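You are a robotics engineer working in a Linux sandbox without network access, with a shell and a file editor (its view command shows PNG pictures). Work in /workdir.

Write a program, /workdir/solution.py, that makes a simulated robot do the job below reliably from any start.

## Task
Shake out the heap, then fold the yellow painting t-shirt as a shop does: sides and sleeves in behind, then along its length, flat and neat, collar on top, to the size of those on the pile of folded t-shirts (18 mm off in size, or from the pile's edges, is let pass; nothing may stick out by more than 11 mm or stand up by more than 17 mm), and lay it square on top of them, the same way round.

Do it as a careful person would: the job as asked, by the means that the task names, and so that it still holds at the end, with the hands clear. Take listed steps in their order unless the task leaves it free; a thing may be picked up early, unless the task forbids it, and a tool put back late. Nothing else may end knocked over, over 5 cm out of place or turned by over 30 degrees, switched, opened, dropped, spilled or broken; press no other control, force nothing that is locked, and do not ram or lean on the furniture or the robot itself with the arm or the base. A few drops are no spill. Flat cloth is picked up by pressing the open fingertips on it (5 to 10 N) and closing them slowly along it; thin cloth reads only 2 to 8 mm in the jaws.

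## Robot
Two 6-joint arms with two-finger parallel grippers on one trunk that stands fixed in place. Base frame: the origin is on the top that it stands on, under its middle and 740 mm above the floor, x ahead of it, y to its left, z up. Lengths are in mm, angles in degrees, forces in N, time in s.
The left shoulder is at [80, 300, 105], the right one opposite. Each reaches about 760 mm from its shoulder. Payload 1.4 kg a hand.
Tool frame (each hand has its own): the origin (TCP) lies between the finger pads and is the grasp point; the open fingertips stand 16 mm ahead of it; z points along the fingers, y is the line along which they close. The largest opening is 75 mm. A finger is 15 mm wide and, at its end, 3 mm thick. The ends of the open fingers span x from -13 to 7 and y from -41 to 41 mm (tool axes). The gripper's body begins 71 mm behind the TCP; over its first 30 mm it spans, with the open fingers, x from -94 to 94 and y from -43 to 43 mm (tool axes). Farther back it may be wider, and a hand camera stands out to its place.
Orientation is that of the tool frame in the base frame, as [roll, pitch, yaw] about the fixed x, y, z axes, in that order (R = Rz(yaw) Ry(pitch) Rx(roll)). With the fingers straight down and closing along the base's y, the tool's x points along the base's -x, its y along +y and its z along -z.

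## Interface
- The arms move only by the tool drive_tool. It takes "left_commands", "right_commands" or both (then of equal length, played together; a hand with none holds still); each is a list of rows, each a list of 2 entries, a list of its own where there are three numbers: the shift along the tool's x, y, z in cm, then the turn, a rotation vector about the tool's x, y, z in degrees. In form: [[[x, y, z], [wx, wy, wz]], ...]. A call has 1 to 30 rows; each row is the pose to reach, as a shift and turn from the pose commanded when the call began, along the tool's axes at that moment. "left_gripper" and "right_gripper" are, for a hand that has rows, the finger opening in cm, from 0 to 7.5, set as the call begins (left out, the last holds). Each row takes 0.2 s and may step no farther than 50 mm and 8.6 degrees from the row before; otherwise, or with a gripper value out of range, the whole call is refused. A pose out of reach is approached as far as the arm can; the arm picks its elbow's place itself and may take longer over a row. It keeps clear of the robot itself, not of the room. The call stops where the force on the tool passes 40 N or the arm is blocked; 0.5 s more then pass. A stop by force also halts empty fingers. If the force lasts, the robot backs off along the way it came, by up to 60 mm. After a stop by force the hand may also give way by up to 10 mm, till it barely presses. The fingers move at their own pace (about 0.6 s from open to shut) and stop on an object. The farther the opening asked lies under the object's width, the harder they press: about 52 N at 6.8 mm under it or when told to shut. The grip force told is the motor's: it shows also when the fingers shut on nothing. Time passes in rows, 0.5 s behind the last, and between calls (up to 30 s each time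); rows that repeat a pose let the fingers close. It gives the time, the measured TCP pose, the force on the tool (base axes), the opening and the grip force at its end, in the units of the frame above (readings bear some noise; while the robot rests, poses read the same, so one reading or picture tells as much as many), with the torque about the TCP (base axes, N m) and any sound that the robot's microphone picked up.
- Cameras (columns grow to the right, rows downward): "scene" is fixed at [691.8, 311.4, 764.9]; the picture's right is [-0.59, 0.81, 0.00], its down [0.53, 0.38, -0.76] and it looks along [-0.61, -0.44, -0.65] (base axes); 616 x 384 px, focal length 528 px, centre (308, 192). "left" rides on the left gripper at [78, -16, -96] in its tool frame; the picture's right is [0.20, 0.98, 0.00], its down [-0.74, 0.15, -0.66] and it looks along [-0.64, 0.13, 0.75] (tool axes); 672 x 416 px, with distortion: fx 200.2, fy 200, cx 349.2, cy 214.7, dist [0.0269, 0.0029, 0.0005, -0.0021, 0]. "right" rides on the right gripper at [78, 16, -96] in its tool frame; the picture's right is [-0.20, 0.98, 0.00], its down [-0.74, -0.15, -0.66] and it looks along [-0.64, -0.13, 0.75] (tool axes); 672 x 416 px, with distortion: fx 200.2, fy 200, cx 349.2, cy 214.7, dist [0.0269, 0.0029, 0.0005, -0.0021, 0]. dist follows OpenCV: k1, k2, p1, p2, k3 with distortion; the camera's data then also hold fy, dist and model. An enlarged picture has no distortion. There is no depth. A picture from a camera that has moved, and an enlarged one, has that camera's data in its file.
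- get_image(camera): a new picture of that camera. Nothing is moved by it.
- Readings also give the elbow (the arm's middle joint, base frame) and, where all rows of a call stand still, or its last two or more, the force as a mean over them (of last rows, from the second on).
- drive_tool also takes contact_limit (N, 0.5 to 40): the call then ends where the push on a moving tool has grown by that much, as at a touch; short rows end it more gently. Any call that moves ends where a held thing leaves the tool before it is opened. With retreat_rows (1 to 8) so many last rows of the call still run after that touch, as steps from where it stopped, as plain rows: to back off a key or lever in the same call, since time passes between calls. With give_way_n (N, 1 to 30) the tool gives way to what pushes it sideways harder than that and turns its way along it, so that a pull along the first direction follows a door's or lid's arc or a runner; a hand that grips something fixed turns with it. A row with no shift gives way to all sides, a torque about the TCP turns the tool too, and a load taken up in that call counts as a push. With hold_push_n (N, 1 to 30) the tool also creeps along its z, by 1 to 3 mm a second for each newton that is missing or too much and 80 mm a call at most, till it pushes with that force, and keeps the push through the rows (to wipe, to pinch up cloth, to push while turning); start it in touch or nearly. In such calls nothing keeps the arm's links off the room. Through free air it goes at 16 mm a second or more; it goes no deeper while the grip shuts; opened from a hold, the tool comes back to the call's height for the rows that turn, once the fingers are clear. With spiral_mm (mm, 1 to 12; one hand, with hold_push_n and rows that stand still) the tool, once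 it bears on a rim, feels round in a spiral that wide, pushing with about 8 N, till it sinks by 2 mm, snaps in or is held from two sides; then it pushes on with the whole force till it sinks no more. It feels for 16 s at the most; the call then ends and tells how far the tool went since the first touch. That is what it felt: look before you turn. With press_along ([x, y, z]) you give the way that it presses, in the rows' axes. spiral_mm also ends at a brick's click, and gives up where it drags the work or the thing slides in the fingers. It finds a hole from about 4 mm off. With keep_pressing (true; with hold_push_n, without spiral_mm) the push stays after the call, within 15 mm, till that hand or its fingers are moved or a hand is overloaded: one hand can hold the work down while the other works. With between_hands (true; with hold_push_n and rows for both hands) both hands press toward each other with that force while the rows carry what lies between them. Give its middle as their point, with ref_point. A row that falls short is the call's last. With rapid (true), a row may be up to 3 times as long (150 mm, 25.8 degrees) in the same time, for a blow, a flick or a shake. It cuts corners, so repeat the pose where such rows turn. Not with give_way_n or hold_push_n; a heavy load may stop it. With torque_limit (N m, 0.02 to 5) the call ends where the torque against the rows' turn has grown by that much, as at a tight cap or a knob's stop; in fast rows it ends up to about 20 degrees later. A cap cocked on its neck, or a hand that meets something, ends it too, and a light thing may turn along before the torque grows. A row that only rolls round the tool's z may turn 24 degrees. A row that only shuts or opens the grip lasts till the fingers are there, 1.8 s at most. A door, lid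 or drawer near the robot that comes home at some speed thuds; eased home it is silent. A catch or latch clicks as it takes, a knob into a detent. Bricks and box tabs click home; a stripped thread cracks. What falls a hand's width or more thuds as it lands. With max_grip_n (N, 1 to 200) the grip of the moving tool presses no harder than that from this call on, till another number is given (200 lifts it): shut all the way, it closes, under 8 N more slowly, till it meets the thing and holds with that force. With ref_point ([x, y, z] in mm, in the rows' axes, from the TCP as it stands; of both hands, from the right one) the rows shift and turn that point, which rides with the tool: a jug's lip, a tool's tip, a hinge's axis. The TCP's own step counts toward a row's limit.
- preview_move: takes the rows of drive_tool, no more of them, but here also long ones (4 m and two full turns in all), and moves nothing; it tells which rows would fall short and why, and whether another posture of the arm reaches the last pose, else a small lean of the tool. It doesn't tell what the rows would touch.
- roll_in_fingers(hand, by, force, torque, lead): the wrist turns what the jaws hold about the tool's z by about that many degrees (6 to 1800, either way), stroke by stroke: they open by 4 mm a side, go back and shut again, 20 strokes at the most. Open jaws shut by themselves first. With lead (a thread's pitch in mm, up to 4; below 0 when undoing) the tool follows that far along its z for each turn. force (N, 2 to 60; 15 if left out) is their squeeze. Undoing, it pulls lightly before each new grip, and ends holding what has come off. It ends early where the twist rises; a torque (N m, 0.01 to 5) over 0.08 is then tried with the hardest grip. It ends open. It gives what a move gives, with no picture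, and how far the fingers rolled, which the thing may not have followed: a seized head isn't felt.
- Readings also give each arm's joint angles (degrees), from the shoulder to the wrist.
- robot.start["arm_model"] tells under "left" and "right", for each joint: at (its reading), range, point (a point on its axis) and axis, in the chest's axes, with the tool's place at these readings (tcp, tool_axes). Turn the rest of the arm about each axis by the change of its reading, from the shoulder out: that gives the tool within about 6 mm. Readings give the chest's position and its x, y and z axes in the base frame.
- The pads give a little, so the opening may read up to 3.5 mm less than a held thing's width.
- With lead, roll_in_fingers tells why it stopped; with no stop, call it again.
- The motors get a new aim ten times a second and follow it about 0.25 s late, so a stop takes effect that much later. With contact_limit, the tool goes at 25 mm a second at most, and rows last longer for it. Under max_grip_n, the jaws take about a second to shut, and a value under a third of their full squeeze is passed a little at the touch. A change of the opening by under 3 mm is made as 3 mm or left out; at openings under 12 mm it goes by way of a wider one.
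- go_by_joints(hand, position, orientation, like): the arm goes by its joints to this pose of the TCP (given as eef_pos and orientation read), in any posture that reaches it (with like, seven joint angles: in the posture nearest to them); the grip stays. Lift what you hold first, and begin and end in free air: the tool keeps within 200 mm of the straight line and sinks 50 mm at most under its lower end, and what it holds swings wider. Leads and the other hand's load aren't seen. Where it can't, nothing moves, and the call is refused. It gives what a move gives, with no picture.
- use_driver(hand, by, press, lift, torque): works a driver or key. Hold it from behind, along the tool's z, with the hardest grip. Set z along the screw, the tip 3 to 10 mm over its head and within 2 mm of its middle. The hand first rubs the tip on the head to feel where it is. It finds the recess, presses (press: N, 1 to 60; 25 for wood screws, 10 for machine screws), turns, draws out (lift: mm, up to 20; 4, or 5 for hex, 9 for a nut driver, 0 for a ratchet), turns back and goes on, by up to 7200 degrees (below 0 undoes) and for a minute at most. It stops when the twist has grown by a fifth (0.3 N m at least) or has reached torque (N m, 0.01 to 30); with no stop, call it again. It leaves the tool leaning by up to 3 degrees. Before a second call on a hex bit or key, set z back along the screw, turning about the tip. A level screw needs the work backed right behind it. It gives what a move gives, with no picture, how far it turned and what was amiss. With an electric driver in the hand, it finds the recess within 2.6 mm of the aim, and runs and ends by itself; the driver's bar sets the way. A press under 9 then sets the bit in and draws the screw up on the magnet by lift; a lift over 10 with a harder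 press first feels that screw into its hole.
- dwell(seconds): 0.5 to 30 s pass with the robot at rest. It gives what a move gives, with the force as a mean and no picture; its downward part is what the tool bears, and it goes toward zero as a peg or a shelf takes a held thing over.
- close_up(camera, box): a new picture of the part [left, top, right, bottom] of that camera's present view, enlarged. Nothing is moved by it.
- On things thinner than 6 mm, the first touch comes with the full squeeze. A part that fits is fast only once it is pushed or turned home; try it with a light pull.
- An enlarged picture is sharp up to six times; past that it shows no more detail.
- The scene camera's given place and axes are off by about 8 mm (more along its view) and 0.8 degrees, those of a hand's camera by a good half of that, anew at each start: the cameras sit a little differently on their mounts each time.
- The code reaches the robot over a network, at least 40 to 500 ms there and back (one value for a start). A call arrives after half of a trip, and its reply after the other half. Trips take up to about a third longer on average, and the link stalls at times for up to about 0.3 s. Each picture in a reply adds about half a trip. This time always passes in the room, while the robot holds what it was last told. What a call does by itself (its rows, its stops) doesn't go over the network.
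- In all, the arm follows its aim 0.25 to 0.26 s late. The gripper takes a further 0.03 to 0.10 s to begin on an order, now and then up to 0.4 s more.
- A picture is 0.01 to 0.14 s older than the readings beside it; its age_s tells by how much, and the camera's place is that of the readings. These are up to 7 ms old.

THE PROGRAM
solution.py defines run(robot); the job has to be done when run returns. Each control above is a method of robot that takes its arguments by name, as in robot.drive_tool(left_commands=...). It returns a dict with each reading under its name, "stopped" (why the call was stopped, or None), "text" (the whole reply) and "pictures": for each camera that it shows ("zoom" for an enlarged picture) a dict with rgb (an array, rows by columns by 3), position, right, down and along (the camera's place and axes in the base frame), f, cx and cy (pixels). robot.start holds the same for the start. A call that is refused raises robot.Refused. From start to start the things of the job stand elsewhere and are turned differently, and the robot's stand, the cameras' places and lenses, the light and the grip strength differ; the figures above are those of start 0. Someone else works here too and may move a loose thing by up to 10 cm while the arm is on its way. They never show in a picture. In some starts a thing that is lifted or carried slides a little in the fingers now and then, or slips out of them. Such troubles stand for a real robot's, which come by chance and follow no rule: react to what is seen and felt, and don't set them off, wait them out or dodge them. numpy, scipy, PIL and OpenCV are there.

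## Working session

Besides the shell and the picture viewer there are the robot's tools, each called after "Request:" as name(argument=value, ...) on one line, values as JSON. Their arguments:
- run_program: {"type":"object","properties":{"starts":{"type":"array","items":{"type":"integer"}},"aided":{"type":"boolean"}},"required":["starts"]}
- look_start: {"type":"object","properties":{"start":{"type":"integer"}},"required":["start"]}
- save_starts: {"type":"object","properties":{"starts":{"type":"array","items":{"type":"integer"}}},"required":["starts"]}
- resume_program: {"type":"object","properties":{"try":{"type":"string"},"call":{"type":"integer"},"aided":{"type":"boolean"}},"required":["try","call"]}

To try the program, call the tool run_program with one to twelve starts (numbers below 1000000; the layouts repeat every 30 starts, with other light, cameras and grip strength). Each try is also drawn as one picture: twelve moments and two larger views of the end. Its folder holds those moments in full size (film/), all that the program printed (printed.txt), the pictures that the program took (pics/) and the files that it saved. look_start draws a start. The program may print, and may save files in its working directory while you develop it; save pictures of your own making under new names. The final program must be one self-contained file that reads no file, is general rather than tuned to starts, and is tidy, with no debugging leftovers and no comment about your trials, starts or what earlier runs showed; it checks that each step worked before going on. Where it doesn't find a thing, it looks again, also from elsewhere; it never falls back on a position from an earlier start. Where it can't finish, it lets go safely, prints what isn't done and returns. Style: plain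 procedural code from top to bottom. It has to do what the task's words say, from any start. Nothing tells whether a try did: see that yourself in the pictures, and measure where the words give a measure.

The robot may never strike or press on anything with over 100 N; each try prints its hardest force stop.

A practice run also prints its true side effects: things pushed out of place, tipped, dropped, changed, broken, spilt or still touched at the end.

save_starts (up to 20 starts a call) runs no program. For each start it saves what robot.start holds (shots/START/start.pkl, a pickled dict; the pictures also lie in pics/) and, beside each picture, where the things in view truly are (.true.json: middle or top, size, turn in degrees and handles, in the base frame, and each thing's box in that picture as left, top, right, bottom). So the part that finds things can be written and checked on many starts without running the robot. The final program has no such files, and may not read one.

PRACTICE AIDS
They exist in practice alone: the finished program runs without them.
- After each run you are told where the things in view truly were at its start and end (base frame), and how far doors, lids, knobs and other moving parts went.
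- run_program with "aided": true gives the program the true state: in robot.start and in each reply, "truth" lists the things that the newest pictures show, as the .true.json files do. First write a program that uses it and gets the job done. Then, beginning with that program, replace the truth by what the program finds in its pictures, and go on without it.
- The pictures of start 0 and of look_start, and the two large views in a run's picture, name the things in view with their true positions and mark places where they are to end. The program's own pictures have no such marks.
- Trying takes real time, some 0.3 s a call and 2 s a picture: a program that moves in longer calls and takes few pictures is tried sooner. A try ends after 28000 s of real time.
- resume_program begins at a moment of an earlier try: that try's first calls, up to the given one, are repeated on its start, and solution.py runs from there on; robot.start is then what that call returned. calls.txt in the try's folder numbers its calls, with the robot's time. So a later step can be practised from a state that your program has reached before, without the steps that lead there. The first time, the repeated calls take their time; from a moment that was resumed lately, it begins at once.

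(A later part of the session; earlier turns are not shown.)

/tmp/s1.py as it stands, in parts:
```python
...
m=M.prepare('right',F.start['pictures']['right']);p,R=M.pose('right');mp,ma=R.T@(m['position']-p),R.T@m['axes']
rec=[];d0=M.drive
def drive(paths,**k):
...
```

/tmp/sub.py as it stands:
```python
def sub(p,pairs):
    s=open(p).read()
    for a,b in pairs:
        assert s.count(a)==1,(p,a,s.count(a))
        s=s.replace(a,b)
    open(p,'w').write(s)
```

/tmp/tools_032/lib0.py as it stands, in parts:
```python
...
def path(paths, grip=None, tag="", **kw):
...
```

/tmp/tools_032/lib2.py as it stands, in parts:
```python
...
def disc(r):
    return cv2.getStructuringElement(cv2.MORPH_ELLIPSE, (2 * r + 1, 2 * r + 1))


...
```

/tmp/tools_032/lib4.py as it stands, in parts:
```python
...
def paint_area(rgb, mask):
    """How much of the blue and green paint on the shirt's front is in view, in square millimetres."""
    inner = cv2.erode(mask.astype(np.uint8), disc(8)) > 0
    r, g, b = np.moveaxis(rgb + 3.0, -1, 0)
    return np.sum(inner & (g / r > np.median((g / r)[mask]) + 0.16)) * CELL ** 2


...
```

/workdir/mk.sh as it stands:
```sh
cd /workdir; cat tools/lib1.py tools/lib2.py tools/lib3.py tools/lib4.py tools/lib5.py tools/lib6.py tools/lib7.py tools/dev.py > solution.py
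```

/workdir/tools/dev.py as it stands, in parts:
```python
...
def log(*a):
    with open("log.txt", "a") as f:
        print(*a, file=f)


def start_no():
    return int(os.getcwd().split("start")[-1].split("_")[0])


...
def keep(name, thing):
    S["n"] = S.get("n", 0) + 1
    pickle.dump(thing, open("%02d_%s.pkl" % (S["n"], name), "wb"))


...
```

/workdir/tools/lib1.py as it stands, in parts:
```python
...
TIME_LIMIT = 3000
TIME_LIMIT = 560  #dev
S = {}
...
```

```bash
cd /workdir; cat tools/lib5.py tools/lib6.py tools/dev.py tools/dry.py; grep -E "^(VIEW|##|grips|paint|flaws|body|STRIP|PACKET|Trace|RESULT|END)" /tmp/f_start86/log.txt | head -80
```

```text
# Half of the flat shirt, across and along from the middle of its hem, and its hem corners, cuffs and shoulders.
HALF = np.array([(0, 0), (172, 0), (172, 285), (222, 272), (268, 362), (176, 462), (58, 486), (0, 470)], np.float32)
MARKS = np.array([(172, 0), (-172, 0), (255, 335), (-255, 335), (176, 455), (-176, 455)], float)
# How near a hold by two of these marks (or by any other place, last) comes to a flat shirt.
WORTH = np.array([[0.0, 1.0, 0.5, 0.3, 0.5, 0.3, 0.15],
                  [1.0, 0.0, 0.3, 0.5, 0.3, 0.5, 0.15],
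                  [0.5, 0.3, 0.0, 0.7, 0.0, 0.6, 0.2],
                  [0.3, 0.5, 0.7, 0.0, 0.6, 0.0, 0.2],
                  [0.5, 0.3, 0.0, 0.6, 0.0, 0.5, 0.15],
                  [0.3, 0.5, 0.6, 0.0, 0.5, 0.0, 0.15],
                  [0.15, 0.15, 0.2, 0.2, 0.15, 0.15, 0.05]])


def pattern(step, least, most):
    """Places on the flat shirt that lie between least and most from its edge."""
    shape = np.vstack([HALF, HALF[-2:0:-1] * np.float32([-1, 1])])
    grid = np.stack(np.meshgrid(np.arange(-270.0, 271, step), np.arange(0.0, 490, step)), -1).reshape(-1, 2)
    return grid[[least <= cv2.pointPolygonTest(shape, tuple(p), True) < most for p in grid]]


def hung(points, a, b, span, depth):
    """Where places of the flat shirt come to lie, along and below the line of two grips, when it hangs by a and b."""
    e, length = unit(b - a), np.linalg.norm(b - a)
    along, below = (points - a) @ e, (points - a) @ [-e[1], e[0]]
    beyond = along - np.clip(along, 0, length)
    return np.c_[(along - beyond) * span / length + 0.4 * beyond, depth * np.sqrt(below ** 2 + 0.7 * beyond ** 2)]


def creases(rgb, mask):
    inner = cv2.erode(mask.astype(np.uint8), disc(4))
    return np.minimum(cv2.morphologyEx(np.log(rgb[..., 0] + np.float32(10)), cv2.MORPH_BLACKHAT, disc(3)), 0.3) * inner, inner.astype(np.float32)


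def guess_marks(rgb, mask, corners, held):
    """Fits the hanging pattern to a shirt that was laid down from two grips: the likely places of its marks, with weights."""
    start, span = held["left"], np.linalg.norm(held["right"] - held["left"])
    e = unit(held["right"] - start)
    axes = np.array([e, np.sign((mask_points(mask).mean(0) - start) @ [e[1], -e[0]]) * np.array([e[1], -e[0]])])
    grid = np.float32(to_cell(start + np.stack(np.meshgrid(np.arange(-120, 720, 10), np.arange(-10, 550, 10)), -1) @ axes))
    seen = cv2.remap(mask.astype(np.uint8), grid, None, cv2.INTER_NEAREST)
    seen[0] = 0
    dark, inner = (cv2.GaussianBlur(im, (0, 0), 5) for im in creases(rgb, mask))
    rough = cv2.remap(dark / (inner + 0.05), grid, None, cv2.INTER_LINEAR)
    rough = (rough - rough[seen > 0].mean()) / rough[seen > 0].std() * seen

    def draw(points):
        im = np.zeros(seen.shape, np.uint8)
        im[tuple(np.clip(np.int32(np.round((points + [120, 10]) / 10)), 0, [83, 55]).T[::-1])] = 1
        return cv2.morphologyEx(im, cv2.MORPH_CLOSE, np.ones((3, 3), np.uint8)) > 0

    def distance(im):
        return np.minimum(cv2.distanceTransform(np.uint8(im == 0), cv2.DIST_L2, 3), 6)
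    cloth, spots, outside = pattern(10, 2, 999), pattern(27, 4, 40), distance(seen)
    sleeve = np.abs(cloth[:, 0]) > 176
    costs, places = [], []
    for a in spots[spots[:, 0] >= 0]:
        for b in spots[np.abs(np.linalg.norm(spots - a, axis=1) - span) < 62]:
            for depth in (0.7, 0.8, 0.9):
                points, marks = hung(cloth, a, b, span, depth), start + hung(MARKS, a, b, span, depth) @ axes
                body, upper = draw(points[~sleeve]), draw(points[sleeve | (cloth[:, 1] > 330)])
                costs.append(2.5 * outside[body & ~upper].sum() + (outside - 1.2 * rough)[upper].sum() + 1.35 * distance(body | upper)[seen > 0].sum()
                             + 1.9 * np.minimum(np.linalg.norm(marks[:2, None] - corners, axis=2).min(1), 70).sum()
                             + 0.4 * abs(np.linalg.norm(b - a) - span) + 870 * depth)
                places.append(marks)
    if not costs:
        return np.zeros((0, 6, 2)), np.zeros(0)
    best = np.argsort(costs)[:150]
    weights = np.exp((min(costs) - np.array(costs)[best]) / 100)
    return np.array(places)[best], weights / weights.sum()


def bend_between(edge, a, b):
    """How far the shorter stretch of the outline between two of its places strays from a straight line."""
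    i, j = (np.argmin(np.linalg.norm(edge - p, axis=1)) for p in (a, b))
    stretch = min(np.split(np.roll(edge, -i, 0), [(j - i) % len(edge)]), key=len)
    return np.ptp(np.vstack([stretch, a, b]) @ way(heading(b - a) + 90))


def promising_pairs(rgb, mask, held, repeat):
    """Pairs of the outline's corners, the best to lift by first: (corner, corner, chance that they are the hem's).

    The pair that was held last counts only by the share repeat."""
    edge = even(outline(mask))
    corners = edge[corner_indices(edge, 9, 35)]
    hull = cv2.approxPolyDP(cv2.convexHull(edge.astype(np.float32)), 12, True)[:, 0]
    corners = np.array(list(corners) + [p for p in hull if not any(np.linalg.norm(p - c) < 40 for c in corners)], float)
    gaps = np.linalg.norm(corners[:, None] - corners, axis=2)
    worth, hem = 0.2 * gaps / 500, 0 * gaps
    if len(held) == 2:
        places, weights = guess_marks(rgb, mask, corners, held)
        away = np.linalg.norm(places[:, None] - corners[:, None], axis=3)
        near = np.exp(-(away / 75) ** 2 - (away - away.min(1, keepdims=True)) / 25)
        share = np.concatenate([near, np.full(near.shape[:2] + (1,), 0.12)], 2)
        share /= share.sum(2, keepdims=True)
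        worth = 0.3 * worth + np.einsum("k,kia,ab,kjb->ij", weights, share, WORTH, share, optimize=True)
        hem = np.einsum("k,ki,kj->ij", weights, share[..., 0], share[..., 1])
        hem = hem + hem.T
    again = np.array([any(np.linalg.norm(c - p) < 70 for p in held.values()) for c in corners])
    bulk = np.sum(np.linalg.norm(mask_points(mask) - corners[:, None], axis=2) < 50, 1) * CELL ** 2
    sharp = np.clip(1.5 - bulk / 3500, 0.4, 1)
    worth = (worth - hem) * np.outer(sharp, sharp)
    pairs = []
    for i, j in zip(*np.nonzero(np.triu(gaps > 215))):
        a, b, both_again = corners[i], corners[j], again[i] and again[j]
        straight = abs(gaps[i, j] - 330) < 50 and like_hem(mask, a, b)
        odds = (hem[i, j] + 0.03) ** 1.26 * np.exp(6.1 + 2.3 * straight + 1.3 * both_again - max(gaps[i, j] - 350, 0) / 9
                                                   - min(bend_between(edge, a, b), 100) / 28 - max(bulk[i], bulk[j]) / 740)
        chance = odds / (1 + odds)
        pairs.append(((worth[i, j] * (1 - chance) + chance) * (repeat if both_again else 1), a, b, chance))
    return [pair[1:] for pair in sorted(pairs, key=lambda pair: -pair[0])]


# ---------------------------------------------------------------- shaking out

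def shake_by_one(mask, attempt):
    """Shakes the shirt out by a place that stands far out from its middle and was not held last; tells whether it got hold."""
    edge = outline(mask)
    score = np.linalg.norm(edge - mask_points(mask).mean(0), axis=1)
    for held in S["held"].values():
        score -= 1000 * (np.linalg.norm(edge - held, axis=1) < 80)
    for k in np.argsort(-score)[::5]:
        p, jaw = grip_at(mask, edge[k], 24 + 12 * (attempt % 4))
        for h in (HANDS if p[1] > -40 else HANDS[::-1]):
            R = jaws_along(h, p, jaw)
            if can_pinch(h, p, R) is not None:
                stand_aside(other(h))
                if not pinch({h: (p, R)}, width=46):
                    let_go([h])
                    return False
                hang_out(h)
                return True
    return False


def corner_toward(mask, p, direction, reach):
    """Of the outline near p, the place that stands out farthest in that direction."""
    edge = even(outline(mask))
    return edge[np.argmax(edge @ unit(direction) - 10 * np.maximum(np.linalg.norm(edge - p, axis=1) - reach, 0))]


def grips_on(mask, a, b, hem_chance, either=True):
    """Grips at two corners, the first for the left hand unless either hand may take it."""
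    orders = [(a, b)] if not either else [(a, b), (b, a)] if a[1] > b[1] else [(b, a), (a, b)]
    for left, right in orders:
        grips = (hem_chance > 0.3 and hem_grips(mask, left, right)) or two_grips(mask, left, right)
        if grips:
            return grips
    return None


def shift_for(mask, a, b, either):
    """The shortest slide after which the hands can take two corners together: (hand, where to press, shift)."""
    inner, y = mask_points(cv2.erode(mask.astype(np.uint8), disc(12))), mask_points(mask)[:, 1]
    shifts = sorted((np.array([dx, dy]) for dx in (0, -35, -70) for dy in (0, -45, 45, -90, 90, -135, 135, -180, 180)),
                    key=lambda shift: np.linalg.norm(shift * [3, 1]))
    for shift in shifts[1:] if len(inner) else []:
        if (shift[1] > 0 and y.max() + shift[1] > S["pile_edge"] - 15) or (shift[1] < 0 and y.min() + shift[1] < -420):
            continue
        if two_grips(mask, a, b, shift) or (either and two_grips(mask, b, a, shift)):
            shift = shift + 20 * unit(shift)
            for p in inner[np.argsort(np.linalg.norm(inner - (a + b) / 2 - 150 * unit(shift), axis=1))[:3000:150]]:
                h = "left" if p[1] + shift[1] / 2 > 0 else "right"
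                if all(can_pinch(h, q, jaws_along(h, p + shift, 0)) is not None for q in (p, p + shift)):
                    return h, p, shift
    return None


def take_pair(mask, a, b, hem_chance, either=True):
    """Grips at two corners, if need be after sliding the shirt to where the hands have room; gives its outline as well."""
    for attempt in range(3):
        grips = grips_on(mask, a, b, hem_chance, either)
        plan = not grips and attempt < 2 and shift_for(mask, a, b, either)
        if not plan:
            return mask, grips
        h, p, shift = plan
        log("shift", p.round(), shift.round())  #dev
        stand_aside(other(h))
        slide(h, p, shift)
        S["held"] = {hand: place + shift for hand, place in S["held"].items()}
        middle = (a + b) / 2
        outward = unit(middle - mask_points(mask).mean(0))
        mask = look()[1]
        a, b = (corner_toward(mask, c + shift, outward + unit(c - middle), 60) for c in (a, b))


def flaw_of(rgb, mask, frame):
    """How far the shirt is from lying flat with both sleeves out; under 1 it is fit to be folded."""
    u, v = in_frame(cells(), frame)
    halves = [np.ptp(u[mask & (np.abs(v - at) < 5)]) / 2 for at in (60, 120, 180, 220)]
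    sleeves = [(s * u[mask & (v > 230)]).max() - frame[2] for s in (1, -1)]
    short = min(458, 572 - frame[0][0]) - v[mask].max()
    dark, inner = creases(rgb, mask)
    rough = 100 * np.mean(dark[(inner > 0) & (np.abs(u) < 140) & (v > 40) & (v < 400)] > 0.07)
    flaws = [(174 - min(halves)) / 12, (max(halves[:3]) - 176) / 10, 1.1 * (min(sleeves) < 22), 9 * (max(sleeves) < 15), short / 13, rough / 1.1, abs(heading(frame[1][1])) / 10]
    log("flaws", np.int32(halves), np.int32(sleeves), "x0", round(frame[0][0]), round(v[mask].max()), round(rough, 1), round(heading(frame[1][1])), np.round(flaws, 1))  #dev
    return max(flaws)


def cuffs(mask, frame):
    edge = even(outline(mask))
    u, v = in_frame(edge, frame)
    return [edge[np.argmax(side * u + 0.35 * v - 1000 * ((v < 250) | (edge[:, 0] > 535)))] for side in (1, -1)]


def flatten(laid):
    """Shakes the shirt out until it lies flat on its front, its hem toward the robot; gives its outline and frame."""
    tries, fumbles, last_flaw = 0, 0, 0
    while time_used() < 1:
        S["name"] = laid  #dev
        for poses in (OVERVIEW, CLOSE, LEFTWARD):
            rgb, mask = look(poses)
            if area(mask) > 5000:
                break
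        else:
            return None
        grips, hem_chance, by = None, 0, "corners"
        frame = shirt_frame(mask, S["held"]["left"], S["held"]["right"]) if laid == "in" else None
        if frame and 145 < frame[2] < 182 and in_frame(mask_points(mask), frame)[1].max() > 340:
            tries = 0
            log("paint", paint_area(rgb, mask))  #dev
            if start_no() % 3: rgb = np.where(cv2.erode(np.uint8(mask), disc(8))[..., None] * (rgb[..., 1] > 0.0 + rgb[..., 0] * (np.median(rgb[mask][:, 1] / (rgb[mask][:, 0] + 1.)) + 0.06)), np.median(rgb[mask], 0), rgb).astype(np.uint8); S["blind"] = 1  #dev
            if paint_area(rgb, mask) > 120:
                # Hung by one side and then by the hem, it comes to lie on its other face.
                corner, by = corner_toward(mask, S["held"]["left"], frame[1][0] - frame[1][1], 60), "side"
                places = [frame[0] + [frame[2] + 10, at] @ frame[1] for at in (340, 370, 300, 260)]
                for place in places:
                    grips = grips or two_grips(mask, corner, place)
                if not grips:
                    mask, grips = take_pair(mask, corner, places[0], 0, False)
            else:
                flaw = flaw_of(rgb, mask, frame)
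                if flaw < 1 + 0.15 * min(S["polished"], 4):
                    return mask, frame
                S["polished"] += 1
                twisted = flaw >= 9 and last_flaw >= 9
                if not twisted and S["polished"] % 5:
                    (mask, grips), by = take_pair(mask, *cuffs(mask, frame), 0), "top"
                last_flaw = 0 if twisted else flaw
        elif laid == "side":
            far, hem_chance = S["held"]["left"], 1
            mask, grips = take_pair(mask, corner_toward(mask, far - [290, 0], [-1, 0.8], 110), corner_toward(mask, far, [1, 1], 60), 1, False)
        elif laid == "top":
            points, hem_chance = mask_points(mask), 0.6
            mask, grips = take_pair(mask, *[corner_toward(mask, points.mean(0), [-1, 0.7 * s], 400) for s in (1, -1)], hem_chance)
        elif laid != "heap" and area(mask) > 30000:
            for n, (a, b, hem_chance) in enumerate(promising_pairs(rgb, mask, S["held"], 0.6 if tries < 4 else 0.2)[:12]):
                if n == 0 and tries > (9 if hem_chance > 0.3 else 6):
                    break
                if n == 0 and len(S["held"]) == 2:
                    mask, grips = take_pair(mask, a, b, hem_chance)
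                else:
                    grips = grips_on(mask, a, b, hem_chance)
                if grips:
                    break
        tries += 1
        if not grips:
            fumbles = 0 if shake_by_one(mask, fumbles) else fumbles + 1
            laid, tries = "heap" if fumbles else "one", 0
            continue
        log("grips", round(hem_chance, 2), {h: (np.int32(g[0]).tolist(), round(g[1])) for h, g in grips.items()})  #dev
        result = spread_out(grips, hem_chance, by)
        if result != "missed":
            laid = by if result == "out" else result
    return None


import time, pickle, os


def log(*a):
    with open("log.txt", "a") as f:
        print(*a, file=f)


def start_no():
    return int(os.getcwd().split("start")[-1].split("_")[0])


def dev_begin(robot):
    S.update(t0=time.time(), name="x")
    if "arm_model" not in robot.start:
        robot.start["arm_model"] = pickle.load(open("/workdir/shots/%d/start.pkl" % (start_no() % 30), "rb"))["arm_model"]


def show(tag=""):
    r = S["last"]
    s = "%s t=%.1f/%.0f" % (tag, r["clock"], time.time() - S["t0"])
    for h in HANDS:
        p, R = pose(h)
        if np.abs(p - S.get("p" + h, 0)).max() > .8 or abs(r[h + "_opening"] - S.get("o" + h, 0)) > .8:
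            s += " | %s %s e%s/%.0f tilt%.0f F%s o%.1f g%.0f" % (h[0], p.round().astype(int), (S["cmd"][h][0] - p).round().astype(int), np.degrees(np.linalg.norm(rotvec(S["cmd"][h][1].T @ R))), np.degrees(np.arccos(-R[2, 2])), np.round(r[h + "_ft_force"]).astype(int), r[h + "_opening"], r[h + "_finger_force"])
        S["p" + h], S["o" + h] = p, r[h + "_opening"]
    s += " c%.0f" % clearance({h: joints(h) for h in HANDS})
    log(s, "STOP " + str(r["stopped"]) if r["stopped"] else "")
    extra = [l for l in r["text"].splitlines() if not l.startswith(("stops so far", "left_", "right_", "left joints", "right joints", "clock", "chest", "truth"))]
    if extra:
        log("     NOTE", " ".join(extra)[:300])


def truth(name="yellow"):
    t = [x for x in S["last"].get("truth") or [] if name in x["name"]]
    return t[0] if t else None


def tr():
    t = truth()
    if t is not None:
        log("   T", np.int32(t["own_corners"]).tolist(), np.int32(t["neck"]).tolist(), t["lies_open"], t["top_z"])


def keep(name, thing):
    S["n"] = S.get("n", 0) + 1
    pickle.dump(thing, open("%02d_%s.pkl" % (S["n"], name), "wb"))


def zoom_at(pic, box, z=15):
    h = pic["cam"]
    x, y = np.meshgrid(box[:2], box[2:])
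    u, v = project(pic, np.c_[x.ravel(), y.ravel(), [z] * 4])
    rect = [int(max(u.min(), 0)), int(max(v.min(), 0)), int(min(u.max(), 672)), int(min(v.max(), 416))]
    return correct(h, prepare(h, S["robot"].close_up(camera=h, box=rect)["pictures"]["zoom"]), False)


def dev_look(pics, z):
    name = S["name"]
    rgb, mask = merge(pics, z)
    keep(name, (pics, S["last"].get("truth"), dict(S["held"])))
    if name in ("sides", "length") and hasattr(S["robot"], "__dict__") and not S.get("dry"):
        box = (50, 580, -190, 110) if name == "sides" else (180, 520, -200, 120)
        pickle.dump(([zoom_at(p, box) for p in pics], box, z, pics), open("%02d_st_%s.pkl" % (S["n"], name), "wb"))
    cv2.imwrite("%02d_%s.png" % (S["n"], name), rgb[20:350, 150:550, ::-1])
    log("VIEW", S["n"], name, "area %.2f" % (area(mask) / 175000), "t", S["last"]["clock"])
    tr()


def dev_pile(pics, box):
    t = truth("red")
    keep("pile", (pics, S["last"].get("truth"), box))
    log("PILE", box[0].round(), round(heading(box[1][1]), 1), 2 * box[2].round(1), "true", t and (t["centre"], t["yaw"] - 90))


def dev_on_pile(pics, mask, errors):
    keep(S["name"], (pics, S["last"].get("truth"), S["pile"], S["pile_reach"]))
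    c = S["pile"][0]
    rgb, free = plan_view(pics[0], 58)
    box = (c + (CORNERS[[0, 1, 3, 2]] * S["pile"][2]) @ S["pile"][1])
    cv2.polylines(rgb, [np.int32(np.round(to_cell(box)))], True, (0, 0, 255), 1)
    if area(mask) > 5000:
        cv2.polylines(rgb, [np.int32(to_cell(outline(mask)))], True, (255, 255, 255), 1)
        b = fit_box(mask)
        log("ONPILE", S["name"], np.int32(errors).tolist(), "size", np.int32(2 * b[2]), "off", np.int32(in_frame(b[0], S["pile"])), round(heading(b[1][1]) - heading(S["pile"][1][1]), 1), "out", standing_out(mask, b).round())
    cv2.imwrite("%02d_%s.png" % (S["n"], S["name"]), cv2.getRectSubPix(rgb[..., ::-1].copy(), (220, 181), tuple(map(float, to_cell(c)))))
    tr()
    t, r = truth(), truth("red")
    if t and r:
        log("   TC", np.int32(in_frame(np.array(t["corners"]), (np.array(r["centre"][:2]), axes_along(r["yaw"] - 90))).T).tolist(), "red", r["centre"], r["yaw"] - 90, "top", t["top_z"])


def snap(name, box):
    if not S.get("dry"):
        pics = [photo(h) for h in HANDS]
        S["k"] = S.get("k", 0) + 1
        cv2.imwrite("snap%d_%s.jpg" % (S["k"], name), np.hstack([p["rgb"] for p in pics])[..., ::-1])
        pickle.dump((pics, S["last"].get("truth"), box, {h: fingertips(h) for h in HANDS}), open("snap%d_%s.pk" % (S["k"], name), "wb"))


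def dev_side():
    whole, pic = side_photo()
    keep("side", (whole, pic, S["last"].get("truth"), S["pile"]))
    cv2.imwrite("side%02d.jpg" % S["n"], pic["rgb"][..., ::-1])
"""dry run of the whole job with recorded or drawn pictures"""
import sys,os,pickle,numpy as np,cv2,glob
sys.path.insert(0,'/workdir/tools');import fake
n=sys.argv[1];os.makedirs(f'/tmp/f_start{n}',exist_ok=True);os.chdir(f'/tmp/f_start{n}');os.system('rm -f *')
M=fake.load();F=fake.Fake(M,int(n)%30);M.S['dry']=1
def L(f):
    d=pickle.load(open('/workdir/runs/'+f+'.pkl','rb'));return (d[3],None) if 'st_' in f else (d[0],d[2])
G=lambda p:[f.split('runs/')[1][:-4] for f in sorted(glob.glob('/workdir/runs/'+p))]
seq=(sys.argv[2:] and sum([G(a) for a in sys.argv[2:]],[]) or [])+G('021_start29/0[1-6]*.pkl')+['021_start29/06_body','021_start29/06_body','021_start29/07_st_sides','021_start29/09_st_length']
state=dict(k=0);c,ang=pickle.load(open('/tmp/piles.pkl','rb'))[int(n)%30]
p0,R0=np.array(F.start['left_eef_pos']),M.Rot.from_euler('xyz',F.start['left_orientation'],degrees=True).as_matrix()
def photo(h):
    q=M.joints(h)
    for Q in (M.OVERVIEW,M.CLOSE):
        if np.abs(q-Q[h]).max()<5 and np.abs(M.joints('right')-Q['right']).max()<5:
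            k=state['k'];state['k']+=h=='right';pics,held=L(seq[min(k,len(seq)-1)])
            if held: M.S['held']=held
            if h=='left': M.log('## picture',seq[min(k,len(seq)-1)])
            return pics[h=='right']
    pic=M.prepare(h,F.start['pictures'][h]);p,R=M.pose(h)
    pic=dict(pic,position=p+R@R0.T@(pic['position']-p0),axes=R@R0.T@pic['axes'],rgb=np.full((416,672,3),150,np.uint8))
    if h=='left':
        yellow=M.S.get('dragged')
        t=np.linspace(-1,1,20);e=np.vstack([np.c_[t,0*t+1],np.c_[0*t+1,-t],np.c_[-t,0*t-1],np.c_[0*t-1,t]])*([107.5,122] if not yellow else [114,117])
        u,v=M.project(pic,np.c_[c+e@[M.way(ang+90),M.way(ang)],np.full(80,57 if yellow else 32)])
        cv2.fillPoly(pic['rgb'],[np.int32(np.round(np.c_[u,v]))],(220,170,60) if yellow else (190,70,60))
    return pic
M.photo=photo
d=M.carry
def drag(*a): r=d(*a);M.S['dragged']=1;return r
M.carry=drag
so=M.spread_out
def spread(g,*a):
    r=so(g,*a);k=seq[min(state['k'],len(seq)-1)].split('_')[-1];return k if k in('in','out') else 'out' if k=='side' else r
M.spread_out=spread
M.run(F);print(n,'clock',F.r['clock'],c,ang)
## picture 021_start29/01_heap
VIEW 3 heap area 0.16 t 19.6
## picture 021_start29/02_one
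VIEW 4 one area 0.33 t 41.60000000000001
grips 0.08 {'left': ([306, 166], -59), 'right': ([215, -77], 14)}
## picture 021_start29/03_out
VIEW 5 corners area 0.47 t 69.00000000000003
grips 0.1 {'left': ([288, -198], 25), 'right': ([491, -303], 122)}
## picture 021_start29/04_out
VIEW 6 corners area 0.55 t 99.80000000000004
grips 0.96 {'left': ([282, 159], -2), 'right': ([257, -146], -2)}
## picture 021_start29/05_in
VIEW 7 in area 0.93 t 126.80000000000007
paint 0.0
Traceback (most recent call last):
## picture 021_start29/06_body
VIEW 8 heap area 0.78 t 130.20000000000005
## picture 021_start29/06_body
VIEW 9 one area 0.78 t 153.40000000000003
grips 0.08 {'left': ([527, -93], 50), 'right': ([424, -238], 105)}
## picture 021_start29/06_body
VIEW 10 corners area 0.78 t 181.2
grips 0.0 {'left': ([418, 163], -95), 'right': ([112, -114], 35)}
## picture 021_start29/07_st_sides
VIEW 11 corners area 0.60 t 205.59999999999997
grips 0.0 {'left': ([519, 55], 62), 'right': ([105, 49], -54)}
## picture 021_start29/09_st_length
VIEW 12 corners area 0.30 t 231.99999999999994
grips 0.12 {'left': ([441, 72], -129), 'right': ([442, -138], 131)}
## picture 021_start29/09_st_length
VIEW 13 corners area 0.30 t 258.9999999999999
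grips 0.12 {'left': ([441, 72], -129), 'right': ([442, -138], 131)}
## picture 021_start29/09_st_length
VIEW 14 corners area 0.30 t 285.99999999999983
grips 0.12 {'left': ([441, 72], -129), 'right': ([442, -138], 131)}
## picture 021_start29/09_st_length
VIEW 15 corners area 0.30 t 312.9999999999998
grips 0.12 {'left': ([441, 72], -129), 'right': ([442, -138], 131)}
## picture 021_start29/09_st_length
VIEW 16 corners area 0.30 t 339.9999999999997
## picture 021_start29/09_st_length
VIEW 17 one area 0.30 t 362.19999999999976
grips 0.12 {'left': ([441, 72], -129), 'right': ([442, -138], 131)}
## picture 021_start29/09_st_length
VIEW 18 corners area 0.30 t 389.1999999999997
grips 0.12 {'left': ([441, 72], -129), 'right': ([442, -138], 131)}
## picture 021_start29/09_st_length
VIEW 19 corners area 0.30 t 416.19999999999965
grips 0.12 {'left': ([441, 72], -129), 'right': ([442, -138], 131)}
## picture 021_start29/09_st_length
VIEW 20 corners area 0.30 t 443.1999999999996
grips 0.12 {'left': ([441, 72], -129), 'right': ([442, -138], 131)}
## picture 021_start29/09_st_length
VIEW 21 corners area 0.30 t 470.19999999999953
grips 0.12 {'left': ([441, 72], -129), 'right': ([442, -138], 131)}
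## picture 021_start29/09_st_length
VIEW 22 corners area 0.30 t 497.1999999999995
grips 0.12 {'left': ([441, 72], -129), 'right': ([442, -138], 131)}
## picture 021_start29/09_st_length
VIEW 23 corners area 0.30 t 524.1999999999995
grips 0.12 {'left': ([441, 72], -129), 'right': ([442, -138], 131)}
## picture 021_start29/09_st_length
VIEW 24 corners area 0.30 t 551.1999999999997
END the t-shirt is not yet folded and on the pile 570.7999999999997 21:00:37
```

```bash
cd /workdir; grep -A14 Traceback /tmp/f_start86/log.txt | head -40; cat /tmp/sub.py
```

```text
Traceback (most recent call last):
  File "/workdir/solution.py", line 1644, in run
    flat = flatten(laid)
  File "/workdir/solution.py", line 1102, in flatten
    if start_no() % 3: rgb = np.where(cv2.erode(np.uint8(mask), disc(8))[..., None] * (rgb[..., 1] > 0.0 + rgb[..., 0] * (np.median(rgb[mask][:, 1] / (rgb[mask][:, 0] + 1.)) + 0.06)), np.median(rgb[mask], 0), rgb).astype(np.uint8); S["blind"] = 1  #dev
                                      ~~~~~~~~~~~~~~~~~~~~~~~~~~~~~~~~~~~~~~~~~~~~~~^~~~~~~~~~~~~~~~~~~~~~~~~~~~~~~~~~~~~~~~~~~~~~~~~~~~~~~~~~~~~~~~~~~~~~~~~~~~~~~~~~~~~~~~~~~~~~~~~~
ValueError: operands could not be broadcast together with shapes (370,570,1) (370,570) 

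open t=127.8/3 | l [336 160 426] e[0 0 0]/0 tilt57 F[-2  0 -1] o36.0 g0 | r [ 349 -161  394] e[0 0 0]/0 tilt50 F[0 0 0] o36.0 g0 c255 
off t=129.0/3 | l [335 160 494] e[0 0 0]/0 tilt66 F[-2  0 -1] o36.0 g0 | r [ 347 -162  462] e[0 0 0]/0 tilt60 F[0 0 0] o36.0 g0 c273 
look t=130.2/3 | l [336 160 426] e[0 0 0]/0 tilt57 F[-2  0 -1] o75.0 g0 | r [ 349 -161  394] e[0 0 0]/0 tilt50 F[0 0 0] o75.0 g0 c255 
## picture 021_start29/06_body
REG [ 0. 11.] [[], [11.0]]
VIEW 8 heap area 0.78 t 130.20000000000005
   T [[250, 142, 2], [268, 66, 1], [147, 44, 1], [318, 122, 3]] [192, -30, 2] 0.17 128.0
def sub(p,pairs):
    s=open(p).read()
    for a,b in pairs:
        assert s.count(a)==1,(p,a,s.count(a))
        s=s.replace(a,b)
    open(p,'w').write(s)
```

```bash
cd /workdir; cat > /tmp/e3.py <<'E'
import sys,re;sys.path.insert(0,'/tmp')
from sub import sub
s=open('tools/lib6.py').read()
l=[x for x in s.splitlines() if 'start_no() % 3' in x][0]
sub('tools/lib6.py',[(l,'            rgb = hide_paint(rgb, mask)  #dev')])
sub('tools/dev.py',[('keep("side", (','keep("level", (')])
open('tools/dev.py','a').write('''

def hide_paint(rgb, mask):
    if start_no() % 3 == 0 or paint_area(rgb, mask) <= 120:
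        return rgb
    inner = cv2.erode(mask.astype(np.uint8), disc(8)) > 0
    r, g, b = np.moveaxis(rgb + 3.0, -1, 0)
    odd = inner & (np.abs(g / r - np.median((g / r)[mask])) > 0.07)
    log("paint hidden")
    return cv2.inpaint(rgb, cv2.dilate(np.uint8(odd), disc(4)), 5, cv2.INPAINT_TELEA)
''')
E
python3 /tmp/e3.py; sh mk.sh; python3 tools/dry.py 86; grep -A14 Traceback /tmp/f_start86/log.txt | head -40
sed -i "s/^rec=\[\];d0=M.drive/M.S['mount']=dict(m,position=mp,axes=ma)\nml=M.prepare('left',F.start['pictures']['left']);pl,Rl=M.pose('left');M.S['mount']=dict(ml,position=Rl.T@(ml['position']-pl),axes=Rl.T@ml['axes'])\nrec=[];d0=M.drive/" /tmp/s1.py; python3 /tmp/s1.py
```

```text
Done: the t-shirt lies folded on the pile.
86 clock 321.00000000000017 [390.0, 431.0] 9.0
[377.  14.  82.] [ 56.  28. 140. -71.  68. -92.] 304 381 -16 192 0 [ 17. 239.  51.]
[366. -11.  82.] [ 55.  25. 146. -75.  67. -93.] 306 380 -2 198 2 [ 13. 248.  51.]
[397. -40.  82.] [ 47.  24. 147. -74.  59. -94.] 308 379 7 199 4 [ 14. 281.  51.]
[343.  12.  82.] [ 61.  26. 145. -74.  73. -92.] 308 380 5 199 6 [ 14. 218.  51.]
[351.  65.  81.] [ 64.  32. 132. -68.  76. -92.] 305 381 -9 196 8 [ 18. 182.  50.]
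[330.   2.  82.] [ 62.  24. 148. -76.  74. -92.] 303 381 -18 190 10 [ 12. 222.  51.]
[350. -37.  82.] [ 55.  21. 154. -78.  67. -93.] 309 379 11 200 12 [ 10. 254.  51.]
[356.  17.  82.] [ 59.  27. 142. -73.  71. -92.] 304 381 -12 195 14 [ 15. 225.  51.]
[345.  47.  81.] [ 63.  29. 137. -70.  76. -92.] 312 379 20 200 16 [ 18. 187.  50.]
[363.  13.  82.] [ 58.  27. 142. -73.  70. -92.] 308 380 3 199 18 [ 15. 228.  51.]
[398. -67.  82.] [ 43.  22. 151. -76.  55. -94.] 306 380 -1 198 20 [ 12. 302.  51.]
[354.  52.  81.] [ 62.  30. 134. -69.  75. -92.] 312 378 13 200 22 [ 18. 185.  50.]
[395. -25.  82.] [ 49.  25. 145. -73.  61. -93.] 305 380 -8 197 24 [ 15. 274.  51.]
[410.  33.  81.] [ 53.  32. 131. -67.  65. -93.] 304 381 -18 191 26 [ 18. 239.  50.]
[413.   3.  82.] [ 50.  29. 136. -69.  62. -93.] 304 381 -15 193 28 [ 18. 260.  50.]
```

```bash
cd /workdir; sed -i 's/^TIME_LIMIT = 560  #dev/TIME_LIMIT = 580  #dev/' tools/lib1.py; sh mk.sh; rm -rf /tmp/tools_033; cp -r tools /tmp/tools_033
```

```text
(no output)
```

Request:
run_program(starts=[121,122,124,125,127,129,131,134,138,140,141,144], aided=true)

```text
start 121: the program ran to its end; ended at 413 s after 225 calls; force stops 0; side effects: none; picture: runs/033_start121/film.png
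truly, at the start (base frame, mm): yellow painting t-shirt middle [225.0, 79.0, 35.0], its own corners (two of the hem, then the upper outer ends) [[220.0, -2.0, 2.0], [202.0, 74.0, 1.0], [323.0, 96.0, 1.0], [152.0, 18.0, 3.0]], the middle of its top edge [278.0, 170.0, 2.0], 17% lying open; folded red t-shirt middle [322.0, 417.0, 31.0], turned 98.0 degrees; folded blue t-shirt middle [310.0, 406.0, 10.0], turned 95.0 degrees
truly, at the end (base frame, mm): yellow painting t-shirt middle [324.0, 415.0, 55.0], its own corners (two of the hem, then the upper outer ends) [[239.0, 423.0, 48.0], [241.0, 373.0, 48.0], [282.0, 378.0, 51.0], [284.0, 487.0, 55.0]], the middle of its top edge [204.0, 383.0, 43.0], 27% lying open; folded red t-shirt middle [321.0, 416.0, 31.0], turned 98.0 degrees; folded blue t-shirt middle [310.0, 406.0, 10.0], turned 95.0 degrees
Done: the t-shirt lies folded on the pile.

start 122: the program ran to its end; ended at 310 s after 203 calls; force stops 0; side effects: none; picture: runs/033_start122/film.png
truly, at the start (base frame, mm): yellow painting t-shirt middle [245.0, 61.0, 35.0], its own corners (two of the hem, then the upper outer ends) [[250.0, 142.0, 2.0], [268.0, 66.0, 1.0], [147.0, 44.0, 1.0], [318.0, 122.0, 3.0]], the middle of its top edge [192.0, -30.0, 2.0], 17% lying open; folded red t-shirt middle [346.0, 387.0, 31.0], turned 86.0 degrees; folded blue t-shirt middle [337.0, 388.0, 10.0], turned 83.0 degrees
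truly, at the end (base frame, mm): yellow painting t-shirt middle [361.0, 400.0, 54.0], its own corners (two of the hem, then the upper outer ends) [[283.0, 413.0, 55.0], [267.0, 371.0, 48.0], [378.0, 301.0, 45.0], [313.0, 473.0, 60.0]], the middle of its top edge [233.0, 416.0, 43.0], 28% lying open; folded red t-shirt middle [345.0, 387.0, 31.0], turned 87.0 degrees; folded blue t-shirt middle [336.0, 387.0, 10.0], turned 84.0 degrees
Done: the t-shirt lies folded on the pile.

start 124: the program ran to its end; ended at 474 s after 301 calls; force stops 0; side effects: none; picture: runs/033_start124/film.png
truly, at the start (base frame, mm): yellow painting t-shirt middle [225.0, 79.0, 35.0], its own corners (two of the hem, then the upper outer ends) [[220.0, -2.0, 2.0], [202.0, 74.0, 1.0], [323.0, 96.0, 1.0], [152.0, 18.0, 3.0]], the middle of its top edge [278.0, 170.0, 2.0], 17% lying open; folded red t-shirt middle [377.0, 358.0, 31.0], turned 81.0 degrees; folded blue t-shirt middle [368.0, 362.0, 10.0], turned 79.0 degrees
truly, at the end (base frame, mm): yellow painting t-shirt middle [387.0, 359.0, 54.0], its own corners (two of the hem, then the upper outer ends) [[319.0, 310.0, 51.0], [350.0, 372.0, 52.0], [346.0, 393.0, 51.0], [303.0, 295.0, 57.0]], the middle of its top edge [271.0, 390.0, 46.0], 29% lying open; folded red t-shirt middle [377.0, 358.0, 31.0], turned 81.0 degrees; folded blue t-shirt middle [367.0, 362.0, 10.0], turned 79.0 degrees
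Done: the t-shirt lies folded on the pile.

start 125: the program ran to its end; ended at 388 s after 241 calls; force stops 0; side effects: none; picture: runs/033_start125/film.png
truly, at the start (base frame, mm): yellow painting t-shirt middle [225.0, 79.0, 35.0], its own corners (two of the hem, then the upper outer ends) [[220.0, -2.0, 2.0], [202.0, 74.0, 1.0], [323.0, 96.0, 1.0], [152.0, 18.0, 3.0]], the middle of its top edge [278.0, 170.0, 2.0], 17% lying open; folded red t-shirt middle [380.0, 424.0, 31.0], turned 89.0 degrees; folded blue t-shirt middle [371.0, 422.0, 10.0], turned 86.0 degrees
truly, at the end (base frame, mm): yellow painting t-shirt middle [386.0, 425.0, 55.0], its own corners (two of the hem, then the upper outer ends) [[307.0, 459.0, 58.0], [316.0, 390.0, 50.0], [351.0, 364.0, 59.0], [370.0, 475.0, 51.0]], the middle of its top edge [257.0, 414.0, 41.0], 26% lying open; folded red t-shirt middle [380.0, 423.0, 31.0], turned 89.0 degrees; folded blue t-shirt middle [371.0, 422.0, 10.0], turned 86.0 degrees
Done: the t-shirt lies folded on the pile.

start 127: the program ran to its end; ended at 674 s after 373 calls; force stops 9, the hardest at 40 N; side effects: none; picture: runs/033_start127/film.png
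truly, at the start (base frame, mm): yellow painting t-shirt middle [245.0, 61.0, 35.0], its own corners (two of the hem, then the upper outer ends) [[250.0, 142.0, 2.0], [268.0, 66.0, 1.0], [147.0, 44.0, 1.0], [318.0, 122.0, 3.0]], the middle of its top edge [192.0, -30.0, 2.0], 17% lying open; folded red t-shirt middle [367.0, 352.0, 31.0], turned 87.0 degrees; folded blue t-shirt middle [358.0, 352.0, 10.0], turned 84.0 degrees
truly, at the end (base frame, mm): yellow painting t-shirt middle [360.0, 2.0, 15.0], its own corners (two of the hem, then the upper outer ends) [[273.0, -35.0, 8.0], [318.0, 50.0, 9.0], [311.0, 65.0, 21.0], [343.0, -71.0, 8.0]], the middle of its top edge [235.0, -24.0, 3.0], 29% lying open; folded red t-shirt middle [365.0, 349.0, 31.0], turned 84.0 degrees; folded blue t-shirt middle [356.0, 351.0, 10.0], turned 82.0 degrees
Not done: the t-shirt is not yet folded and on the pile.

start 129: the program ran to its end; ended at 477 s after 243 calls; force stops 0; side effects: none; picture: runs/033_start129/film.png
truly, at the start (base frame, mm): yellow painting t-shirt middle [225.0, 79.0, 35.0], its own corners (two of the hem, then the upper outer ends) [[220.0, -2.0, 2.0], [202.0, 74.0, 1.0], [323.0, 96.0, 1.0], [152.0, 18.0, 3.0]], the middle of its top edge [278.0, 170.0, 2.0], 17% lying open; folded red t-shirt middle [368.0, 426.0, 31.0], turned 94.0 degrees; folded blue t-shirt middle [357.0, 419.0, 10.0], turned 92.0 degrees
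truly, at the end (base frame, mm): yellow painting t-shirt middle [377.0, 428.0, 54.0], its own corners (two of the hem, then the upper outer ends) [[306.0, 383.0, 57.0], [333.0, 480.0, 58.0], [327.0, 501.0, 48.0], [346.0, 341.0, 53.0]], the middle of its top edge [256.0, 403.0, 49.0], 31% lying open; folded red t-shirt middle [368.0, 426.0, 31.0], turned 94.0 degrees; folded blue t-shirt middle [357.0, 419.0, 10.0], turned 92.0 degrees
Done: the t-shirt lies folded on the pile.

start 131: the program ran to its end; ended at 443 s after 283 calls; force stops 0; side effects: none; picture: runs/033_start131/film.png
truly, at the start (base frame, mm): yellow painting t-shirt middle [225.0, 79.0, 35.0], its own corners (two of the hem, then the upper outer ends) [[220.0, -2.0, 2.0], [202.0, 74.0, 1.0], [323.0, 96.0, 1.0], [152.0, 18.0, 3.0]], the middle of its top edge [278.0, 170.0, 2.0], 17% lying open; folded red t-shirt middle [336.0, 338.0, 31.0], turned 88.0 degrees; folded blue t-shirt middle [327.0, 337.0, 10.0], turned 86.0 degrees
truly, at the end (base frame, mm): yellow painting t-shirt middle [341.0, 339.0, 55.0], its own corners (two of the hem, then the upper outer ends) [[290.0, 363.0, 59.0], [331.0, 265.0, 59.0], [308.0, 275.0, 62.0], [302.0, 386.0, 56.0]], the middle of its top edge [252.0, 312.0, 43.0], 25% lying open; folded red t-shirt middle [335.0, 338.0, 31.0], turned 88.0 degrees; folded blue t-shirt middle [327.0, 337.0, 10.0], turned 86.0 degrees
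Done: the t-shirt lies folded on the pile.

start 134: the program ran to its end; ended at 758 s after 412 calls; force stops 1, the hardest at 40 N; side effects: none; picture: runs/033_start134/film.png
truly, at the start (base frame, mm): yellow painting t-shirt middle [245.0, 61.0, 35.0], its own corners (two of the hem, then the upper outer ends) [[250.0, 142.0, 2.0], [268.0, 66.0, 1.0], [147.0, 44.0, 1.0], [318.0, 122.0, 3.0]], the middle of its top edge [192.0, -30.0, 2.0], 17% lying open; folded red t-shirt middle [336.0, 415.0, 31.0], turned 93.0 degrees; folded blue t-shirt middle [325.0, 409.0, 10.0], turned 91.0 degrees
truly, at the end (base frame, mm): yellow painting t-shirt middle [340.0, 416.0, 55.0], its own corners (two of the hem, then the upper outer ends) [[274.0, 391.0, 53.0], [283.0, 461.0, 54.0], [278.0, 453.0, 57.0], [311.0, 338.0, 53.0]], the middle of its top edge [241.0, 407.0, 44.0], 26% lying open; folded red t-shirt middle [335.0, 415.0, 31.0], turned 93.0 degrees; folded blue t-shirt middle [325.0, 408.0, 10.0], turned 90.0 degrees
Done: the t-shirt lies folded on the pile.

start 138: the program ran to its end; ended at 601 s after 356 calls; force stops 0; side effects: none; picture: runs/033_start138/film.png
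truly, at the start (base frame, mm): yellow painting t-shirt middle [245.0, 61.0, 35.0], its own corners (two of the hem, then the upper outer ends) [[250.0, 142.0, 2.0], [268.0, 66.0, 1.0], [147.0, 44.0, 1.0], [318.0, 122.0, 3.0]], the middle of its top edge [192.0, -30.0, 2.0], 17% lying open; folded red t-shirt middle [343.0, 411.0, 31.0], turned 83.0 degrees; folded blue t-shirt middle [334.0, 415.0, 10.0], turned 80.0 degrees
truly, at the end (base frame, mm): yellow painting t-shirt middle [355.0, -148.0, 9.0], its own corners (two of the hem, then the upper outer ends) [[504.0, 83.0, 3.0], [234.0, 77.0, 6.0], [174.0, -184.0, 1.0], [437.0, -296.0, 1.0]], the middle of its top edge [314.0, -290.0, 10.0], 71% lying open; folded red t-shirt middle [342.0, 411.0, 31.0], turned 82.0 degrees; folded blue t-shirt middle [333.0, 415.0, 10.0], turned 80.0 degrees
Not done: the t-shirt is not yet folded and on the pile.

start 140: the program ran to its end; ended at 294 s after 186 calls; force stops 0; side effects: none; picture: runs/033_start140/film.png
truly, at the start (base frame, mm): yellow painting t-shirt middle [245.0, 61.0, 35.0], its own corners (two of the hem, then the upper outer ends) [[250.0, 142.0, 2.0], [268.0, 66.0, 1.0], [147.0, 44.0, 1.0], [318.0, 122.0, 3.0]], the middle of its top edge [192.0, -30.0, 2.0], 17% lying open; folded red t-shirt middle [378.0, 331.0, 31.0], turned 86.0 degrees; folded blue t-shirt middle [368.0, 331.0, 10.0], turned 84.0 degrees
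truly, at the end (base frame, mm): yellow painting t-shirt middle [383.0, 333.0, 54.0], its own corners (two of the hem, then the upper outer ends) [[317.0, 319.0, 50.0], [316.0, 279.0, 53.0], [350.0, 287.0, 55.0], [346.0, 399.0, 53.0]], the middle of its top edge [270.0, 326.0, 43.0], 27% lying open; folded red t-shirt middle [378.0, 330.0, 31.0], turned 86.0 degrees; folded blue t-shirt middle [369.0, 331.0, 10.0], turned 83.0 degrees
Done: the t-shirt lies folded on the pile.

start 141: the program ran to its end; ended at 591 s after 326 calls; force stops 0; side effects: none; picture: runs/033_start141/film.png
truly, at the start (base frame, mm): yellow painting t-shirt middle [225.0, 79.0, 35.0], its own corners (two of the hem, then the upper outer ends) [[220.0, -2.0, 2.0], [202.0, 74.0, 1.0], [323.0, 96.0, 1.0], [152.0, 18.0, 3.0]], the middle of its top edge [278.0, 170.0, 2.0], 17% lying open; folded red t-shirt middle [379.0, 379.0, 31.0], turned 79.0 degrees; folded blue t-shirt middle [370.0, 383.0, 10.0], turned 76.0 degrees
truly, at the end (base frame, mm): yellow painting t-shirt middle [366.0, -90.0, 8.0], its own corners (two of the hem, then the upper outer ends) [[538.0, 65.0, 17.0], [227.0, 41.0, 8.0], [185.0, -196.0, 4.0], [461.0, -195.0, 1.0]], the middle of its top edge [352.0, -295.0, 2.0], 67% lying open; folded red t-shirt middle [379.0, 379.0, 31.0], turned 79.0 degrees; folded blue t-shirt middle [370.0, 383.0, 10.0], turned 76.0 degrees
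Not done: the t-shirt is not yet folded and on the pile.

start 144: the program ran to its end; ended at 386 s after 250 calls; force stops 0; side effects: none; picture: runs/033_start144/film.png
truly, at the start (base frame, mm): yellow painting t-shirt middle [245.0, 61.0, 35.0], its own corners (two of the hem, then the upper outer ends) [[250.0, 142.0, 2.0], [268.0, 66.0, 1.0], [147.0, 44.0, 1.0], [318.0, 122.0, 3.0]], the middle of its top edge [192.0, -30.0, 2.0], 17% lying open; folded red t-shirt middle [375.0, 373.0, 31.0], turned 90.0 degrees; folded blue t-shirt middle [366.0, 370.0, 10.0], turned 87.0 degrees
truly, at the end (base frame, mm): yellow painting t-shirt middle [380.0, 375.0, 55.0], its own corners (two of the hem, then the upper outer ends) [[306.0, 366.0, 55.0], [313.0, 397.0, 48.0], [323.0, 445.0, 62.0], [343.0, 339.0, 54.0]], the middle of its top edge [264.0, 389.0, 43.0], 27% lying open; folded red t-shirt middle [375.0, 373.0, 31.0], turned 90.0 degrees; folded blue t-shirt middle [366.0, 370.0, 10.0], turned 87.0 degrees
Done: the t-shirt lies folded on the pile.
```

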